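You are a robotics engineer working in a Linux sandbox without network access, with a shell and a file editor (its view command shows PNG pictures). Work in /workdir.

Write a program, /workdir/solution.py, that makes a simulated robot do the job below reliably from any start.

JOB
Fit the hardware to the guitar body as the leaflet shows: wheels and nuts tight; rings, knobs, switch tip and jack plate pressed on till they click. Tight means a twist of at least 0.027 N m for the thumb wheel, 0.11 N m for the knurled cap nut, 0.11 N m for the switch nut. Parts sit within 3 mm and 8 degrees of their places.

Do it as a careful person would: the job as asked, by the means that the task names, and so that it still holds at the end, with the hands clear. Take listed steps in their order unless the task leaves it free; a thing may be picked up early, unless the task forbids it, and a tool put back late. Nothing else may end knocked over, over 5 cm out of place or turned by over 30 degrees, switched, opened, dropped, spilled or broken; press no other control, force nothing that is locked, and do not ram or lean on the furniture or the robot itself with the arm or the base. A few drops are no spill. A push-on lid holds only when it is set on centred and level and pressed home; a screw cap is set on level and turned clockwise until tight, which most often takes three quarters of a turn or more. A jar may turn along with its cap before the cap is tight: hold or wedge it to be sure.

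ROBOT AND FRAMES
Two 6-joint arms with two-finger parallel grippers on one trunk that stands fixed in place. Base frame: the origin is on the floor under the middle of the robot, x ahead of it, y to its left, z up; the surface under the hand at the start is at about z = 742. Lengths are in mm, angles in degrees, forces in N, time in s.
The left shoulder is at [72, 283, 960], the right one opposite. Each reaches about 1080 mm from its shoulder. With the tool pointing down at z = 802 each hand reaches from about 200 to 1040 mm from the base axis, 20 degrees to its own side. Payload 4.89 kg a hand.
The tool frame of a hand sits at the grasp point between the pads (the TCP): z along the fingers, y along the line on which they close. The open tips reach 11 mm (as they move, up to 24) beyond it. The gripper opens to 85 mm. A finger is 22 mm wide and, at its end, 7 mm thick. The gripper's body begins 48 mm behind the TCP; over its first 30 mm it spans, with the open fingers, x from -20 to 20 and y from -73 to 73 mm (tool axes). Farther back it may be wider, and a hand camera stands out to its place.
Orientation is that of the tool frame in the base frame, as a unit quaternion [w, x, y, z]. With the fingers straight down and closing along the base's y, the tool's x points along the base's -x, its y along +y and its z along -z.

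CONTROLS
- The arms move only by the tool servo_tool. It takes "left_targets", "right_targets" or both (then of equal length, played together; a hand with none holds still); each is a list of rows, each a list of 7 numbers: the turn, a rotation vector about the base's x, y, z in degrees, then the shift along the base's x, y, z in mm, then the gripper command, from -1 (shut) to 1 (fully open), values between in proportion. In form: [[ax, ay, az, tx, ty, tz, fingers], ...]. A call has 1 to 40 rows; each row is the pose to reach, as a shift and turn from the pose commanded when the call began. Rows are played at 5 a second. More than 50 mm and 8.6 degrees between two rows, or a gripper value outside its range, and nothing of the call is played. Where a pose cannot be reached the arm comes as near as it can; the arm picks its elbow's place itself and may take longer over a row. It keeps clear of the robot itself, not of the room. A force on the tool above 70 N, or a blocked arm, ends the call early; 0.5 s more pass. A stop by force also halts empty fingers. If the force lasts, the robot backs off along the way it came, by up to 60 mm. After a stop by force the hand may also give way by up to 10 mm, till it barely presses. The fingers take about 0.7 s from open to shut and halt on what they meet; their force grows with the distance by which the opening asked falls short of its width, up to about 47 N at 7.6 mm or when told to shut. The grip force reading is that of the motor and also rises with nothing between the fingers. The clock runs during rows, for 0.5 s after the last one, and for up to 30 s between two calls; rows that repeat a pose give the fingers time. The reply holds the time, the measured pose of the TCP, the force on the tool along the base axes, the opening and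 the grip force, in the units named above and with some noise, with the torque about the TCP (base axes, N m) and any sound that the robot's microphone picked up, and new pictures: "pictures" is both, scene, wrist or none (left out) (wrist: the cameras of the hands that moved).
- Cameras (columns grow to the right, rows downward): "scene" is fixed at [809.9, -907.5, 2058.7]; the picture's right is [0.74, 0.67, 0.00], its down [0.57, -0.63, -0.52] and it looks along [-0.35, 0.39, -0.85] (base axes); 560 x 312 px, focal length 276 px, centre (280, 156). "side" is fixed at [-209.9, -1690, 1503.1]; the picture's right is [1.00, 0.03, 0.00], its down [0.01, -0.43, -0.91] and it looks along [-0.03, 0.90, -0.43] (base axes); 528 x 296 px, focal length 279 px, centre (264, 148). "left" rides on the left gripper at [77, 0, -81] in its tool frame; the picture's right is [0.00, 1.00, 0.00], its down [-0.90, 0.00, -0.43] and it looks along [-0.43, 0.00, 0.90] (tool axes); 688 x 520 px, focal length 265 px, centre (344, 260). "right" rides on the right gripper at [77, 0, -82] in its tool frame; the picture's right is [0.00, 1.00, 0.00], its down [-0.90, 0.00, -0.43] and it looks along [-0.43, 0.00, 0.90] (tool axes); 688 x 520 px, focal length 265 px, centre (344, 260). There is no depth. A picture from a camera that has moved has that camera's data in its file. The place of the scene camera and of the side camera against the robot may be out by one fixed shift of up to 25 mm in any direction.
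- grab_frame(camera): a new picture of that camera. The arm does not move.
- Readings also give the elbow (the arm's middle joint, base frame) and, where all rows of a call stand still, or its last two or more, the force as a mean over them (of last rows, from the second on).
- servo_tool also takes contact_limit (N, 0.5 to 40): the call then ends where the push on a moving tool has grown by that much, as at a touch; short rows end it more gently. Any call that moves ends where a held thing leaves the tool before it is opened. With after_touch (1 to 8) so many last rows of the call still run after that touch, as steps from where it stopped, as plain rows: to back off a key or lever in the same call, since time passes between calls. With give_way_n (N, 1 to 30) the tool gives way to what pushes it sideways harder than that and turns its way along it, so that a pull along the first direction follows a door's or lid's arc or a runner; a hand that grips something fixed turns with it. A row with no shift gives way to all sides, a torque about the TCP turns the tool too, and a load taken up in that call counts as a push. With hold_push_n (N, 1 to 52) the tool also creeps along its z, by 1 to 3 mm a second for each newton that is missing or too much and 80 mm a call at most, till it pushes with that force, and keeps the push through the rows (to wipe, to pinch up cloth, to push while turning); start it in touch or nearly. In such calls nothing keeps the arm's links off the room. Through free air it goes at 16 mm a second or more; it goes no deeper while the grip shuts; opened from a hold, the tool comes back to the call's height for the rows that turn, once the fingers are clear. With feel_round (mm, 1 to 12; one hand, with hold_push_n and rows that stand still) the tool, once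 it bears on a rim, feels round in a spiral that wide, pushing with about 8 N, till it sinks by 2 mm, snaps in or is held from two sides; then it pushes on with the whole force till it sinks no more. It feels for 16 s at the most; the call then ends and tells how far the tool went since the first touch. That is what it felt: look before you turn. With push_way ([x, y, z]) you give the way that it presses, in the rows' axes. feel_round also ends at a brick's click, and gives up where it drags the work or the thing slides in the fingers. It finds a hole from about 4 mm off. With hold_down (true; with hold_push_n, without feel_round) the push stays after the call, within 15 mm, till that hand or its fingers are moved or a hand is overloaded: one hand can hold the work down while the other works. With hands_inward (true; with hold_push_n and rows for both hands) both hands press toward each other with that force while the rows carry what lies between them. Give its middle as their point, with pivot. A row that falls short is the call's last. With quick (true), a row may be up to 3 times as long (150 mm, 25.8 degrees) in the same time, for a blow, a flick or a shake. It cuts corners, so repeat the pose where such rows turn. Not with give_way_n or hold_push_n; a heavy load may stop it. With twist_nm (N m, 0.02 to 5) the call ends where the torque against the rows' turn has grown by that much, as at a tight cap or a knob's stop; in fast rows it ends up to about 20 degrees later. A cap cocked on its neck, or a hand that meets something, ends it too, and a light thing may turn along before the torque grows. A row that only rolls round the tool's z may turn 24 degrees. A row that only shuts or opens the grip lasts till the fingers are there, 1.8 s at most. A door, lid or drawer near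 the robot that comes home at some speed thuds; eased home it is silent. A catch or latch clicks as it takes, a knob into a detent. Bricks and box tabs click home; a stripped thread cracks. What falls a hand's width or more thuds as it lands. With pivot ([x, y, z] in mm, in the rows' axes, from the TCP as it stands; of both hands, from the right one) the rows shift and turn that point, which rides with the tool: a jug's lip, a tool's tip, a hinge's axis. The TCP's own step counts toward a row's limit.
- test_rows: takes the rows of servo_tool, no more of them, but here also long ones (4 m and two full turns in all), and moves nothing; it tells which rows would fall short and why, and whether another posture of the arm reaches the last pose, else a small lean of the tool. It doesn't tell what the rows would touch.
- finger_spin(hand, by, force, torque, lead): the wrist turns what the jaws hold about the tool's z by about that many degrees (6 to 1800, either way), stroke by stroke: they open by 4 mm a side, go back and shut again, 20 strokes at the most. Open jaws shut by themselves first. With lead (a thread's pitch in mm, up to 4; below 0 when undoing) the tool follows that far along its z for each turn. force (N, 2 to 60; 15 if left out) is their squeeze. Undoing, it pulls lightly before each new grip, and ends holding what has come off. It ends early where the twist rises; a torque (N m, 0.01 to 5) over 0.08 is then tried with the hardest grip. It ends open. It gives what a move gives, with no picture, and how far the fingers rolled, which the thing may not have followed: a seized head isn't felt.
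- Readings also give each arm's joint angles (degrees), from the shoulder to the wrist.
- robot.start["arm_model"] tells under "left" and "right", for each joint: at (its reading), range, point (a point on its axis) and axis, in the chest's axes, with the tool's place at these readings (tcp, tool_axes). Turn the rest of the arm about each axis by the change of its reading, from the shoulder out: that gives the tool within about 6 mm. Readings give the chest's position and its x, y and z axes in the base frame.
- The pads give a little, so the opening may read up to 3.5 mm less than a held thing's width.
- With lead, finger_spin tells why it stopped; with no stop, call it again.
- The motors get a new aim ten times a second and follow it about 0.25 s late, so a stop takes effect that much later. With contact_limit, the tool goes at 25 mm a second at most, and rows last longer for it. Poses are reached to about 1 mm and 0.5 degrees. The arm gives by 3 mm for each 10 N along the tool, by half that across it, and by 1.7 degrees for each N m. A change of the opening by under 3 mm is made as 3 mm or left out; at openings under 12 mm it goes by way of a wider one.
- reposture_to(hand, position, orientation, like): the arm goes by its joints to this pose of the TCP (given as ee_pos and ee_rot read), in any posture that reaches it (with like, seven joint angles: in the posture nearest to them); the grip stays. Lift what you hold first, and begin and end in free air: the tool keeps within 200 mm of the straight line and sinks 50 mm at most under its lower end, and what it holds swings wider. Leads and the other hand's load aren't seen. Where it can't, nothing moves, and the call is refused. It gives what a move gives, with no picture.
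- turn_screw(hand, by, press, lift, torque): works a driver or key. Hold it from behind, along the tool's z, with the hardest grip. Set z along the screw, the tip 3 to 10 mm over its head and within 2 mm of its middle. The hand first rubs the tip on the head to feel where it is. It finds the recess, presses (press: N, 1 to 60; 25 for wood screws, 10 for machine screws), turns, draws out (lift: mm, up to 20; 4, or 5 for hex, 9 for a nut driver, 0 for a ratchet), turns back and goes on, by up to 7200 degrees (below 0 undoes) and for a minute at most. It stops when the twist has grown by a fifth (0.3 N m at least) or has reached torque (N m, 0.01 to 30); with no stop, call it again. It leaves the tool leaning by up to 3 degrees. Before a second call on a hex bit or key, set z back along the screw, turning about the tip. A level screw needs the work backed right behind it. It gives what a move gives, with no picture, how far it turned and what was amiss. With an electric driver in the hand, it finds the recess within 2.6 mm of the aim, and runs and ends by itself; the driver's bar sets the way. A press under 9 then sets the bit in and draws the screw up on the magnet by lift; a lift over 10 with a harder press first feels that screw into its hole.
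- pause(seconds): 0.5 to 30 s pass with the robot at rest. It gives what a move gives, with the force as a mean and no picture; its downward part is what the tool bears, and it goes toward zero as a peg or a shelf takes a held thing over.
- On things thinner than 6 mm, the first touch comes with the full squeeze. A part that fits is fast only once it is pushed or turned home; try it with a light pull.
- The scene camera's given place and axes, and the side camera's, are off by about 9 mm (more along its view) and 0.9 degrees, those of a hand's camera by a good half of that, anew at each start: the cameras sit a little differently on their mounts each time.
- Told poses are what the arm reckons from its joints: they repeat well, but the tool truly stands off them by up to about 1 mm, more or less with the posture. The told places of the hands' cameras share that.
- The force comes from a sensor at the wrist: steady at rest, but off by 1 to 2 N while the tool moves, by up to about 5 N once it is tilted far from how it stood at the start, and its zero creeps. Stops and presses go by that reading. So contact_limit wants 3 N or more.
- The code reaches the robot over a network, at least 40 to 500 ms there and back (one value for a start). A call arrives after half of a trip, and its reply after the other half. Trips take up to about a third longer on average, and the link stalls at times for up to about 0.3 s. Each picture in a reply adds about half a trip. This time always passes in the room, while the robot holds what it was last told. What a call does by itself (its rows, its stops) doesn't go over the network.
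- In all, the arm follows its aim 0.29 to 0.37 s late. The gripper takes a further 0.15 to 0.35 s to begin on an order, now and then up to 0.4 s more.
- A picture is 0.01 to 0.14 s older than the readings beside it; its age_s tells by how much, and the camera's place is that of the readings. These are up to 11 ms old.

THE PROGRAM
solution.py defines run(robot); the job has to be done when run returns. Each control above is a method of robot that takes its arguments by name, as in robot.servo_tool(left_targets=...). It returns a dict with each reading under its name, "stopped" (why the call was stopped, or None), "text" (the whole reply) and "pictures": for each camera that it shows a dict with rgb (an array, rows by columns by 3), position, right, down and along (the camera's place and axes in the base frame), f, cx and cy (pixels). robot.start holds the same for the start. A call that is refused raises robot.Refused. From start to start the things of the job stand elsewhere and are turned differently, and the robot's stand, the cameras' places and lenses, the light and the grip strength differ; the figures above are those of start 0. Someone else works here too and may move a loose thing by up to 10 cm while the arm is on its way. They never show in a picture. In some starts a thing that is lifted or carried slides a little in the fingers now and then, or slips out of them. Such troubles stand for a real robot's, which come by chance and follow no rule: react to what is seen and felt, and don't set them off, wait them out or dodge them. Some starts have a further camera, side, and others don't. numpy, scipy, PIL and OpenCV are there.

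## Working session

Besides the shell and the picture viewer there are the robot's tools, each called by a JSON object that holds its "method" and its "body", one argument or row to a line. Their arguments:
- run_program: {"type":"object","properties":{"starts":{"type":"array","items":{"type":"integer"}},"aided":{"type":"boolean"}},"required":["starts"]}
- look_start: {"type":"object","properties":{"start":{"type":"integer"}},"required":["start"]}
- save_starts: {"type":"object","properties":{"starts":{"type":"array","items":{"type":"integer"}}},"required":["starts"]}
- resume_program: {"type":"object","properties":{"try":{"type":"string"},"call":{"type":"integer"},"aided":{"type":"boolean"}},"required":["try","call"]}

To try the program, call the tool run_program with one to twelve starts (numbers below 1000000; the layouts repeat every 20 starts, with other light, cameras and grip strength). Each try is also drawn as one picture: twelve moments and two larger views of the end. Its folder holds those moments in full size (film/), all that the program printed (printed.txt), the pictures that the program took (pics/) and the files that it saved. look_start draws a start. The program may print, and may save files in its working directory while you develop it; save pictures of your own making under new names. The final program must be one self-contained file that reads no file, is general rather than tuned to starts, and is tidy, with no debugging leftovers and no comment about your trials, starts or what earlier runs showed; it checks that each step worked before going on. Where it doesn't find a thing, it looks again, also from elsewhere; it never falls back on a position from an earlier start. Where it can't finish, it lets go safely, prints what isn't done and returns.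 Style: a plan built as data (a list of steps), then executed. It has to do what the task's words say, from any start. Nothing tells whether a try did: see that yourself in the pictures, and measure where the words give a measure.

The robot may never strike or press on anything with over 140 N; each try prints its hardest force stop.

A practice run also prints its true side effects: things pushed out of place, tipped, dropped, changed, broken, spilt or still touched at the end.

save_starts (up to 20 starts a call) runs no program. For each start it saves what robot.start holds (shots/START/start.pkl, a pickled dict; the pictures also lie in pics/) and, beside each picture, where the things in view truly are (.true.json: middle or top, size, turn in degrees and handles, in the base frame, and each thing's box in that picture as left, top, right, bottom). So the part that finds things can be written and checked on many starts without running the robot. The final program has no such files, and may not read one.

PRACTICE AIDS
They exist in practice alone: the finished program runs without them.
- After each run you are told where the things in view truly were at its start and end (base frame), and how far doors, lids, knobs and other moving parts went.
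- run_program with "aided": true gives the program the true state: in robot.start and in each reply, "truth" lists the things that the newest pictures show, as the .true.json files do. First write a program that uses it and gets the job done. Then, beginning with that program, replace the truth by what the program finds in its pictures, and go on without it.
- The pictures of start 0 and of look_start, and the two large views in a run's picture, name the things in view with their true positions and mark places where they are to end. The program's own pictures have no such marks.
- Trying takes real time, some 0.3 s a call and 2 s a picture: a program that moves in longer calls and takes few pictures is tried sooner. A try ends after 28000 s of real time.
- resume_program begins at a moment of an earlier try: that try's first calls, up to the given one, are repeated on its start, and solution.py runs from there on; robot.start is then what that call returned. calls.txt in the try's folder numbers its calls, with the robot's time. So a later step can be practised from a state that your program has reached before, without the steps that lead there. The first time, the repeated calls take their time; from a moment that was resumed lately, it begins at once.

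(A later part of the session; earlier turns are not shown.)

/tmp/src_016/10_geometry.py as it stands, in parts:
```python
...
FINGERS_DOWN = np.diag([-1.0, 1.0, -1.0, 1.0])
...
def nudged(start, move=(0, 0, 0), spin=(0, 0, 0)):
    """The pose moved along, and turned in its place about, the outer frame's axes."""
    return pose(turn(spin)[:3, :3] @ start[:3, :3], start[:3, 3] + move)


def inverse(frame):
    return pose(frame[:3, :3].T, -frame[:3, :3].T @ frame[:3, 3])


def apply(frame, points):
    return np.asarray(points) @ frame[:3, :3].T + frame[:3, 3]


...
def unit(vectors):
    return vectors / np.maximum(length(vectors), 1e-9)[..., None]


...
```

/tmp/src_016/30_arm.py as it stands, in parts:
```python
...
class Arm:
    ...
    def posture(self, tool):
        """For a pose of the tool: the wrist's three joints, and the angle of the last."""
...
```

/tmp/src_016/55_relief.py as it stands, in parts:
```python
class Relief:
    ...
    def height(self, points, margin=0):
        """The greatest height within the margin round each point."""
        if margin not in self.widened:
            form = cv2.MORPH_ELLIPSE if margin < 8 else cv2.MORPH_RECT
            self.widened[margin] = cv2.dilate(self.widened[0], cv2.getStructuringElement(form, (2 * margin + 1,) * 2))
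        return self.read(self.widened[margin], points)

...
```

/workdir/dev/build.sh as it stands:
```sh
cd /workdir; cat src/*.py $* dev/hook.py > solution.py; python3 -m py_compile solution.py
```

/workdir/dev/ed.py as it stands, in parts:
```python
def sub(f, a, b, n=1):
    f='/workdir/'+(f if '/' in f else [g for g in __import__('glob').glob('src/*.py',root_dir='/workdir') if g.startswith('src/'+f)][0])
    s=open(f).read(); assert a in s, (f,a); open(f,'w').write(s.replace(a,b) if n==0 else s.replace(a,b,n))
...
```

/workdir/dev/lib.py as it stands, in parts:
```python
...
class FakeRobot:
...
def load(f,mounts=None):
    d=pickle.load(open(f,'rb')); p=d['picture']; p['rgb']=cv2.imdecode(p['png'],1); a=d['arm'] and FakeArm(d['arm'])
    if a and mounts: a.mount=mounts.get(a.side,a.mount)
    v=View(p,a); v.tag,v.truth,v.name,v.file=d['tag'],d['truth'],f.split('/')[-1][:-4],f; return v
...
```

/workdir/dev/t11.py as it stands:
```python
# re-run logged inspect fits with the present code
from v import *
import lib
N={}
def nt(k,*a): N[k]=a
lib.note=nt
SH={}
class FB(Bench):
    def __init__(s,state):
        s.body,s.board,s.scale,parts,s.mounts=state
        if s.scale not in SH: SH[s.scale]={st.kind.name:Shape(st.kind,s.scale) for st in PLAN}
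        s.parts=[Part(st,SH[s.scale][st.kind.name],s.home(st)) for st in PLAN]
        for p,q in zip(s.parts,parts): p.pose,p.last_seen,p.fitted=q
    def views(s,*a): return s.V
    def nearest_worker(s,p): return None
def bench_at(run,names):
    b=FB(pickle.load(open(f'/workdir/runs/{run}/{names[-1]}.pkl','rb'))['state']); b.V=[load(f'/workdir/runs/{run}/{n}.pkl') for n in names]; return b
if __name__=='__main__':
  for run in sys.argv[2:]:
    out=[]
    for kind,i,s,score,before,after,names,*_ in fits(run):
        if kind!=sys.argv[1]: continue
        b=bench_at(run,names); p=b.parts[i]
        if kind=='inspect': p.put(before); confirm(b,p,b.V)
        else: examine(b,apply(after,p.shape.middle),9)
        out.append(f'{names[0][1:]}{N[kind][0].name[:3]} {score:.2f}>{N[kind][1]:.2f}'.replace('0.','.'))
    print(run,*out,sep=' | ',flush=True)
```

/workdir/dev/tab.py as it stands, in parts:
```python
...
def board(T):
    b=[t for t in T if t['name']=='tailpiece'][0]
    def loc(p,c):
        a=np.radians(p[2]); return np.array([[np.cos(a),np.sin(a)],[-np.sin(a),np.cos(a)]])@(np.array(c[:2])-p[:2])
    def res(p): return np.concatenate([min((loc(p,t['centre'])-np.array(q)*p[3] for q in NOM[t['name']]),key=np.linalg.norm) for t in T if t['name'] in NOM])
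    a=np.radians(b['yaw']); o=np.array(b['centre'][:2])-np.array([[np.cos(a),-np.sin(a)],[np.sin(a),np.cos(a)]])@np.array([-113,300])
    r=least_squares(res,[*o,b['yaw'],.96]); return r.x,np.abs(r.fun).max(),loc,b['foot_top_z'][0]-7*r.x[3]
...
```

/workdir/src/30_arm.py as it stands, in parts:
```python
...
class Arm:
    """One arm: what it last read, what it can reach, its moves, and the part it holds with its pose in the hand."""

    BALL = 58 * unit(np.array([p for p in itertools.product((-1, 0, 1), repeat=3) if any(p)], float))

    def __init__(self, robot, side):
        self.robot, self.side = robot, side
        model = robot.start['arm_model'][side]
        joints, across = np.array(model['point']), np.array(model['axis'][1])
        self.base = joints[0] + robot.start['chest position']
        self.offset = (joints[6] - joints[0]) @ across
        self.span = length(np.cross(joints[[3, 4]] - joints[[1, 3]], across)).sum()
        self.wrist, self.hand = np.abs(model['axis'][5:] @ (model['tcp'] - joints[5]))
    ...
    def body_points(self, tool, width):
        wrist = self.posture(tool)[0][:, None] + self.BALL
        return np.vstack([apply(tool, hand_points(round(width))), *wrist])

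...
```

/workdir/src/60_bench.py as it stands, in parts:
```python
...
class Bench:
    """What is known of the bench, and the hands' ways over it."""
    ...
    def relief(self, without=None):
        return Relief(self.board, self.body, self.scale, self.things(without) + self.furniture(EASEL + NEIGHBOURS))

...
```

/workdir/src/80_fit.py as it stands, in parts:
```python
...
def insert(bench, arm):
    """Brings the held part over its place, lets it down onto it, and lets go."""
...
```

```bash
cd /workdir && for r in 016_start309 016_start314 016_start315 017_start402 017_start405; do grep -B3 -m1 "leant" runs/$r/log.txt | cut -c1-170; echo; done; head -5 runs/016_start309/calls.txt | cut -c1-300; python3 -c "
import pickle,numpy as np
np.set_printoptions(precision=1,suppress=True)
s=pickle.load(open('runs/016_start309/start.pkl','rb'))
m=s['arm_model']['right']
for k in m: print(k, np.array(m[k]))
"; cat dev/lib.py | head -60
```

```text
  . 1227.2 r [ 606.1 -147.6  795.5] [  9.4 -28.9  35.4] F [ 2.6  0.6 -0.8] M [-0.02  0.29  0.03] w 14.4 47.4 
  . 1235.5 r [555.9 349.3 801.5] [  9.5 -29.2  35.1] F [ 2.6  0.7 -0.7] M [-0.03  0.3   0.05] w 14.4 47.8 
  . 1239.5 r [556.  348.7 791.6] [55.2 -0.1  0.2] F [ 3.4  1.8 -3.3] M [0.28 0.28 0.39] w 14.4 47.8 
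  . 1242.9 r [558.6 350.6 787.4] [55.4 -0.7  0.4] F [ 3.1  1.7 -3.1] M [0.25 0.25 0.34] w 14.4 48.2 the right forearm leant on something, up to 73 N hardest press of base

  . 1223.5 r [ 722.7 -113.2  830.5] [ 23.5 -23.   86.1] F [ 1.4 -0.8 -2.1] M [0.23 0.23 0.05] w 69.2 56.3 
  . 1231.1 r [667.8 344.9 798.1] [ 23.4 -23.4  85.6] F [ 1.  -0.7 -1.5] M [0.18 0.17 0.04] w 69.2 56.2 
  . 1236.5 r [668.3 344.6 793.4] [ 45.4  31.3 -64.1] F [ 1.7 -1.5 -1.3] M [0.24 0.24 0.16] w 69.2 56.9 
  . 1238.3 r [668.8 345.6 793. ] [ 43.1  42.8 -82.4] F [ 1.9 -1.8 -1.4] M [0.28 0.25 0.19] w 69.2 56.8 the right forearm leant on something, up to 20 N

  . 600.8 l [693.1 158.  806.5] [  4.8 -14.3  37. ] F [0.8 0.2 0.1] M [-0.07  0.09 -0.01] w 11.3 56.3 
  . 606.9 l [693.7 158.4 797.6] [  18.8  -59.  -112.8] F [-0.4 -3.2 -3.2] M [ 0.12 -0.21  0.26] w 11.3 55.9 
  . 608.5 l [693.5 157.7 796.8] [  26.6  -63.8 -122.5] F [-0.7 -3.7 -3.5] M [ 0.09 -0.23  0.35] w 11.3 55.7 
  . 611.9 l [693.7 158.3 782.4] [  26.6  -63.9 -122.3] F [-0.4 -4.1 -2.3] M [ 0.08 -0.2   0.37] w 11.3 55.6 the left forearm leant on something, up to 5 N stopped in row 

  . 280.3 l [550.6 201.4 779.4] [ -0.1  -0.1 -88.9] F [-0.1 -0.3  0.1] M [ 0.05 -0.04  0.03] w 16.8 51.8 
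280s cpu37 took tailpiece 16.8 16.651 1.322 True [ 0.14 -0.09  0.15] bite 5.18 lean 0 off 0
  . 282.9 l [550.3 201.3 794.2] [ -0.1  -0.1 -88.9] F [ 0.  -0.1 -1.3] M [0.01 0.01 0.  ] w 16.8 51.5 
  . 289.5 l [647.3 169.2 793.6] [-56.7 -24.   41.3] F [ 0.5  0.9 -1. ] M [-0.07  0.01 -0.11] w 16.4 52.6 the left forearm leant on something, up to 40 N hardest press of 

  . 248.3 r [ 607.8 -245.6  786.3] [ 0.  -0.1 52. ] F [-0.1  0.4  0.6] M [-0.05  0.01  0.03] w 11.2 44.4 
248s cpu36 took bridge 11.2 11.206 0.796 True [-0.24 -0.52  0.07] bite 6.537 lean 0 off 0
  . 250.9 r [ 608.1 -245.5  801.1] [ 0.  -0.1 52. ] F [-0.1  0.2 -1. ] M [-0.03 -0.01  0.  ] w 11.2 43.9 
  . 255.8 r [ 621.9 -165.4  807. ] [ 56.6 -20.2 -33.5] F [2.1 0.  0.4] M [-0.08  0.14  0.15] w 11.2 45.7 the right forearm leant on something, up to 24 N stopped in row 2

1 2.8 s servo_tool
2 6.1 s servo_tool
3 6.5 s grab_frame
4 12.4 s servo_tool
5 12.8 s grab_frame
at [10.2  1.   0.  97.6 98.6 89.9 10.2]
range [[-170.  170.]
 [ -95.  112.]
 [   0.    0.]
 [   2.  164.]
 [ -66.  273.]
 [-170.  170.]
 [-175.  175.]]
point [[  60.  -420.     0. ]
 [  35.5 -284.2    0. ]
 [  35.5 -284.2    0. ]
 [  66.2 -411.8  424.9]
 [ 447.6 -342.8  366.3]
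 [ 425.  -217.8  366.3]
 [ 523.4 -199.9  266.3]]
axis [[ 0.   0.   1. ]
 [-0.2  1.   0. ]
 [ 0.   0.   0. ]
 [-0.2  1.   0. ]
 [ 0.2 -1.   0. ]
 [-1.  -0.2 -0. ]
 [ 0.   0.  -1. ]]
slides [False False False False False False False]
tcp [ 523.4 -199.7  124.3]
tool_axes [[-1. -0. -0.]
 [-0.  1.  0.]
 [ 0.  0. -1.]]
import glob,pickle,sys,time
sys.path.insert(0,'/workdir/dev')
def note(*a,**k): pass
for _f in sorted(glob.glob('/workdir/src/*.py')): exec(compile(open(_f).read(),_f,'exec'))
np.set_printoptions(precision=2,suppress=True,linewidth=160)
class FakeRobot:
    def __init__(s,start): s.start=start
def sheet(ims,cols,f='/tmp/a.png'):
    rows=[np.hstack(ims[i:i+cols]) for i in range(0,len(ims),cols)]; W=max(r.shape[1] for r in rows)
    cv2.imwrite(f,np.vstack([np.pad(r,((0,0),(0,W-r.shape[1]),(0,0))) for r in rows])[...,::-1])
class FakeArm:
    def __init__(s,d): s.__dict__.update(d)
def load(f,mounts=None):
    d=pickle.load(open(f,'rb')); p=d['picture']; p['rgb']=cv2.imdecode(p['png'],1); a=d['arm'] and FakeArm(d['arm'])
    if a and mounts: a.mount=mounts.get(a.side,a.mount)
    v=View(p,a); v.tag,v.truth,v.name,v.file=d['tag'],d['truth'],f.split('/')[-1][:-4],f; return v
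def loadrun(run,tags=None,mounts=None):
    fs=sorted(glob.glob(f'/workdir/runs/{run}/v*.pkl'))
    return [load(f,mounts) for f in fs if tags is None or pickle.load(open(f,'rb'))['tag'].startswith(tags)]
def label(im,t):
    im=np.ascontiguousarray(im); cv2.putText(im,str(t),(2,11),0,.38,(0,0,0),3); cv2.putText(im,str(t),(2,11),0,.38,(255,255,0)); return im
def calruns(tags,pat='01[12]_*'):
    for f in sorted(glob.glob(f'/workdir/runs/{pat}/cal.pkl')):
        body,s,m=pickle.load(open(f,'rb')); r=f.split('/')[-2]
        yield r,body,s,[v for v in loadrun(r,tags,m) if v.arm and v.arm.side in m]
def tile(v,F,S,size=200,pad=1.4,draw=True,gamma=1):
    P,T,o=S.edges(apply(inverse(F),v.eye))[:3]; uv=v.project(apply(F,P))
    c=(uv.min(0)+uv.max(0))/2; k=size/(np.ptp(uv,axis=0).max()*pad)
    M=-np.array([[k,0,size/2-k*c[0]],[0,k,size/2-k*c[1]]]); M[:,2]+=size
    im=(255*(cv2.warpAffine(v.rgb,M,(size,size),flags=cv2.INTER_CUBIC)/255.)**gamma).astype(np.uint8)
    for q in (uv@M[:,:2].T+M[:,2]) if draw else []: cv2.circle(im,(int(q[0]*16),int(q[1]*16)),6,(255,0,0),-1,cv2.LINE_AA,4)
    return im
```

```bash
cd /workdir/dev && cat > t18.py <<'EOF'
from lib import *
import re
for r in ['016_start309','016_start314','016_start315','017_start402','017_start405']:
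    st=pickle.load(open(f'../runs/{r}/start.pkl','rb')); b=Bench(FakeRobot(st)); last=None
    for l in open(f'../runs/{r}/log.txt'):
        m=re.match(r'  \. (v\d+)',l)
        if m: last=m.group(1)
        if 'leant' in l:
            d=pickle.load(open(f'../runs/{r}/{last}.pkl','rb')); b.body,b.board,b.scale=d['state'][:3]
            p,q=[np.array(x.split(),float) for x in re.findall(r'\[([^\]]*)\]',l)[:2]]
            arm=b.arms[l.split()[2]=='l']; tool=nudged(FINGERS_DOWN,p,q); j,roll=arm.posture(tool)
            print(r,l.split()[1],'board',apply(inverse(b.board),j).round().tolist(),'body',apply(inverse(b.body),j[0]).round(),'h',[round(float(b.relief().height(j[0],m)-b.board[2,3])) for m in (0,20,40,60,80)], 'roll',round(roll))
    T=st.get('truth') or []
    print([(t['name'],apply(inverse(b.board),t.get('centre',t.get('top',(0,0,0)))).round().tolist(),t.get('size')) for t in T if max(t.get('size',[0]))>200])
EOF
python3 t18.py
```

```text
016_start309 1242.9 board [[-125.0, 10.0, 105.0], [-199.0, 121.0, 105.0], [-138.0, 162.0, 173.0]] body [-125.   15.   65.] h [0, 40, 53, 53, 53] roll 54
016_start309 1244.2 board [[-125.0, 10.0, 105.0], [-200.0, 121.0, 105.0], [-138.0, 162.0, 173.0]] body [-126.   15.   66.] h [0, 40, 53, 53, 53] roll 54
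[]
016_start314 1238.3 board [[-65.0, 20.0, 116.0], [-147.0, 126.0, 116.0], [-86.0, 174.0, 178.0]] body [-65.  25.  74.] h [42, 44, 56, 56, 59] roll 139
016_start314 1241.3 board [[-62.0, 20.0, 114.0], [-143.0, 127.0, 114.0], [-83.0, 173.0, 178.0]] body [-62.  25.  72.] h [42, 42, 56, 56, 59] roll 139
016_start314 1242.3 board [[-62.0, 21.0, 114.0], [-144.0, 127.0, 114.0], [-83.0, 174.0, 178.0]] body [-62.  25.  72.] h [42, 42, 56, 56, 59] roll 139
016_start314 1244.1 board [[-63.0, 21.0, 114.0], [-145.0, 127.0, 114.0], [-84.0, 174.0, 178.0]] body [-63.  25.  72.] h [42, 44, 56, 56, 59] roll 139
[]
016_start315 611.9 board [[-200.0, 565.0, 94.0], [-209.0, 432.0, 94.0], [-138.0, 427.0, 164.0]] body [-201.  569.   53.] h [31, 31, 31, 31, 31] roll 121
[]
017_start402 289.5 board [[-232.0, 532.0, 91.0], [-225.0, 398.0, 91.0], [-160.0, 401.0, 166.0]] body [-233.  535.   50.] h [32, 32, 32, 32, 32] roll -61
017_start402 291.5 board [[-231.0, 530.0, 96.0], [-224.0, 396.0, 96.0], [-158.0, 400.0, 171.0]] body [-231.  534.   56.] h [32, 32, 32, 32, 32] roll -60
017_start402 345.6 board [[-233.0, 531.0, 95.0], [-226.0, 397.0, 95.0], [-161.0, 401.0, 171.0]] body [-234.  535.   54.] h [32, 32, 32, 32, 32] roll -61
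017_start402 350.1 board [[-215.0, 521.0, 93.0], [-212.0, 387.0, 93.0], [-149.0, 388.0, 170.0]] body [-216.  525.   53.] h [32, 32, 32, 32, 32] roll -63
017_start402 353.4 board [[-69.0, 395.0, 281.0], [-99.0, 264.0, 281.0], [-1.0, 242.0, 281.0]] body [-70. 399. 241.] h [-13, 0, 0, 0, 0] roll -57
[]
017_start405 255.8 board [[-92.0, 1.0, 110.0], [-163.0, 114.0, 110.0], [-100.0, 154.0, 177.0]] body [-92.   4.  71.] h [39, 39, 53, 53, 60] roll 50
017_start405 258.3 board [[-91.0, 1.0, 126.0], [-163.0, 114.0, 126.0], [-100.0, 154.0, 192.0]] body [-92.   5.  86.] h [39, 39, 53, 53, 60] roll 50
017_start405 260.4 board [[-91.0, 6.0, 127.0], [-164.0, 118.0, 127.0], [-102.0, 159.0, 194.0]] body [-91.  10.  88.] h [39, 39, 53, 53, 55] roll 50
017_start405 264.6 board [[-94.0, -1.0, 123.0], [-166.0, 112.0, 123.0], [-104.0, 152.0, 190.0]] body [-95.   3.  84.] h [39, 39, 41, 53, 60] roll 50
[]
```

```bash
cd /workdir && cat dev/ed.py && python3 - <<'EOF'
import sys; sys.path.insert(0,'dev')
from ed import *
sub('30',"""    BALL = 58 * unit(np.array([p for p in itertools.product((-1, 0, 1), repeat=3) if any(p)], float))
""","""    BALL = unit(np.array([p for p in itertools.product((-1, 0, 1), repeat=3) if any(p)], float))
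    WRIST_JOINTS = np.multiply.outer((90, 62, 58), BALL)
""")
sub('30',"self.posture(tool)[0][:, None] + self.BALL","self.posture(tool)[0][:, None] + self.WRIST_JOINTS")
EOF
cd dev; cat t10.py t17.py t15.py; (timeout 560 python3 t10.py 0 1 2 3 4 5 6 7 8 9 > /tmp/t10a.txt 2>&1 &  timeout 560 python3 t10.py 10 11 12 13 14 15 16 17 18 19 > /tmp/t10b.txt 2>&1; wait); cat /tmp/t10a.txt /tmp/t10b.txt | cut -c1-220
```

```text
def sub(f, a, b, n=1):
    f='/workdir/'+(f if '/' in f else [g for g in __import__('glob').glob('src/*.py',root_dir='/workdir') if g.startswith('src/'+f)][0])
    s=open(f).read(); assert a in s, (f,a); open(f,'w').write(s.replace(a,b) if n==0 else s.replace(a,b,n))
def cut(f, a, z, b):
    """replace from the start of a up to (not including) z; z=None: to the end"""
    f='/workdir/'+(f if '/' in f else [g for g in __import__('glob').glob('src/*.py',root_dir='/workdir') if g.startswith('src/'+f)][0])
    s=open(f).read(); i=s.index(a); j=len(s) if z is None else s.index(z,i+1); open(f,'w').write(s[:i]+b+s[j:])
# grasp planning from truth on all layouts
import lib; from lib import *
import tab
NM={'wide silver pickup':6,'black pickup':7,'white pickup':8}
def bench_for(n):
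    st=pickle.load(open(f'/workdir/shots/{n}/start.pkl','rb')); b=Bench(FakeRobot(st)); T=tab.things(n); p,e,loc,z=tab.board(T); s=p[3]
    b.set_body(shift(p[0],p[1],z)@turn(Z*p[2])@shift(.4,-4*s,42*s),s); sh={k.kind.name:Shape(k.kind,s) for k in PLAN}; b.parts=[Part(k,sh[k.kind.name],b.home(k)) for k in PLAN]
    b.workers=[a for a in b.arms if b.vantage(a,apply(b.body,(30,0,0)),190,0) is not None]
    R=b.relief()
    for t in T:
        if t['name'] in NM:
            q=b.parts[NM[t['name']]]; c=np.array(t['centre'])
            tilt=turn(Y*90) if t['tilt']==90 else np.eye(4); nn=R.footing(c[None],np.array([True]))[1][0]
            if 0<t['tilt']<90 and nn[2]>.999: nn=unit((c-b.board[:3,3])*(1,0,0))
            q.put(shift(*c)@turn(unit(np.cross(Z,nn))*(t['tilt'] if t['tilt']<90 else 0))@turn(Z*t['yaw'])@tilt@shift(*-q.shape.middle))
    return b
if __name__=='__main__':
  for n in map(int,sys.argv[1:]):
    b=bench_for(n); out=f'{n} '; t0=time.time()
    for q in b.parts:
        g=choose_grasp(b,q,b.workers)
        if not g: out+=f' [{q.name} NONE]'
        elif g.cost<13: out+=g.arm.side[0]
        else:
            out+=f' [{q.name} {g.arm.side[0]} c{g.cost:.0f} lean{angle(g.tool[:3,2],-Z):.0f} w{g.width:.0f}+{g.opening-g.width:.0f}'
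            if not g.direct:
                a=g.arm; a.part,a.hold,a.width,a.aim=q,g.hold,g.width,g.tool; q.pose=None
                try: F=best_spot(b,a); out+=f' ->{apply(inverse(b.board),(F@g.hold)[:3,3]).round()} l{lean(F@g.hold):.0f} t{angle(F[:3,2],-Z):.0f}'; a.fingers=0; a.aim=nudged(a.aim,15*Z); G=pose(a.aim[:3,:3],F[:3,3]+25*Z); b.route(a,G,8); a.aim=G; b.route(a,nudged(F,15*Z),8)
                except Trouble as e: out+=str(e)
                a.part=None
            out+=']'
        q.put(b.place(q.step,q.step.seat)); q.fitted=True
    print(out,f'{time.time()-t0:.0f}s',flush=True)
# righting plans for tailpiece/bridge lying wrong, all layouts; ring margins
from t10 import *
for n in map(int,sys.argv[1:]):
    b=bench_for(n); out=f'{n} s{b.scale:.2f}'
    for i,l in ((0,180),(0,109),(3,90)):
        q=b.parts[i]; F=b.board@shift(-20,-290,0)@turn(Z*20)@turn(Y*l); F=b.body@shift(70,0,0)@turn(Y*l); F[2,3]+=F[2,3]-apply(F,q.shape.hull)[:,2].min()
        if l==109: F=b.home(q.step)@turn(Y*l); F[2,3]+=F[2,3]-apply(F,q.shape.hull)[:,2].min()
        q.put(F); g=choose_grasp(b,q,b.workers)
        if not g: out+=' NONE'; continue
        out+=f' [{q.name}{l} {g.arm.side[0]} c{g.cost:.0f} lean{angle(g.tool[:3,2],-Z):.0f} o{overhang(q.shape,g.hold):.0f}'
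        a=g.arm; a.part,a.hold,a.width,a.aim=q,g.hold,g.width,g.tool; q.pose=None
        try: F=best_spot(b,a); out+=f' ->{apply(inverse(b.board),(F@g.hold)[:3,3]).round()} l{lean(F@g.hold):.0f} t{angle(F[:3,2],-Z):.0f}'; a.fingers=0; a.aim=nudged(a.aim,15*Z); b.route(a,nudged(F,15*Z),8)
        except Trouble as e: out+=str(e)
        a.part=None; out+=']'; q.put(b.place(q.step,q.step.seat))
    for q in b.parts[:9]: q.put(b.place(q.step,q.step.seat))
    q=b.parts[9]; a=b.workers[0]; out+=f' ring room {hand_room(b.relief(q),a,b.place(q.step,0)@inverse(square_hold(q)),(q.shape.across,q.shape.across+7),1):.1f}'
    print(' '.join(out.replace('. ',' ').replace('.]',']').split()),flush=True)
# replay examine on the collected cases (args: half index, name filters); prints the wrong ones
from t11 import *
C=pickle.load(open('cases.pkl','rb')); k=int(sys.argv[1]); out=[]; t0=time.time(); n=0
C=[c for j,c in enumerate(C) if (any(a in PLAN[c[1]].kind.name for a in sys.argv[2:]) if sys.argv[2:] else c[3]['tilt'] or int(c[2][0][1:])>42 or j%4==0)]
for run,i,names,t,score,after in C[k::2]:
    b=bench_at(run,names); p=b.parts[i]; n+=1
    examine(b,np.array(t['centre'])+RANDOM.normal(0,2,3),*[9]*(examine.__code__.co_argcount-2)); q,sc,F=N['examine'][:3]; e=length(t['centre']-apply(F,q.shape.middle))
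    dl=min(abs(lean(F)-t['tilt']),abs(180-lean(F)-t['tilt']) if q.name.split()[-1] in('ring','washer','wheel') or q.name=='switch nut' else 999)
    if e>2.7 or dl>6 or sc<.42 or q.name!=p.name: out.append(f'{run[9:]}{names[0]} {p.name} {sc:.2f} e{e:.0f} l{lean(F):.0f}/{t["tilt"]}')
print(n,f'{time.time()-t0:.0f}s',*out,sep=' | ')
0 lrrlrrllllllrrrrrrrr 2s
1 lrrlrrllllllrrrrrrrr 2s
2 lrrlrrllllllrrrrrrrr 2s
3 lrrl [cap nut r c30 lean0 w14+14 ->[-100. -180.    0.] l0 t0]rl [black pickup l c62 lean45 w65+14 ->[-100.  378.    0.] l0 t45] [white pickup l c71 lean19 w65+9 ->[ 80. 260.   0.] l0 t15]lllrrrrrrrr 17s
4 lrrlrrl [black pickup l c113 lean15 w69+14 ->[-80. 392.   9.] l90 t15]llllrrrrrrrr 25s
5 rrrrrrrr [white pickup r c15 lean17 w17+9]rrrrrrrrrrr 2s
6 lrrlrrl [black pickup l c62 lean30 w67+14 ->[-100.  376.    2.] l15 t45]llllrrrrrrrr 9s
7 rrrrrrrr [white pickup r c39 lean18 w18+9]rrrrrrrrrrr 3s
8 lrrlrrllllllrrrrrrrr 2s
9 lrrlrrllllllrrrrrrrr 2s
10 lrrlrrll [white pickup l c116 lean0 w25+9 ->[ 12. 232.   9.] l90 t0]lllrrrrrrrr 24s
11 lrrlrrll [white pickup l c17 lean0 w17+9]lllrrrrrrrr 2s
12 lrrlrr [silver pickup l c35 lean0 w68+9 ->[-100.  380.    0.] l0 t0] [black pickup l c39 lean0 w68+9 ->[-100.  377.    0.] l0 t0]llllrrrrrrrr 4s
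13 lrrllrll [white pickup l c115 lean30 w26+14 ->[ 91. 261.   9.] l90 t30]lllrrrrrrrr 24s
14 lrrlrrl [black pickup l c138 lean12 w26+9 ->[ 30. 291.   9.] l90 t0]llllrrrrrrrr 22s
15  [tailpiece l c15 lean0 w18+14]rrlrr [silver pickup l c52 lean18 w68+14 ->[ 79. 260.   0.] l0 t25]lllllrrrrrrrr 4s
16 lrrlrrllllllrrrrrrrr 2s
17 lrrlrrllllllrrrrrrrr 2s
18 lrrlrrllllllrrrrrrrr 2s
19 lrrlrrllllllrrrrrrrr 2s
```

```bash
cd /workdir/dev; (timeout 570 python3 t15.py 0 pickup > /tmp/t15a.txt 2>&1 &  timeout 570 python3 t15.py 1 pickup > /tmp/t15b.txt 2>&1; wait); cat /tmp/t15a.txt /tmp/t15b.txt | cut -c1-1500
```

```text
56 | 131s | 300v110 white pickup 0.40 e10 l0/0
55 | 126s | 313v025 black pickup 0.74 e32 l90/0
```

```bash
cd /workdir && sh dev/build.sh
```

```text
(no output)
```

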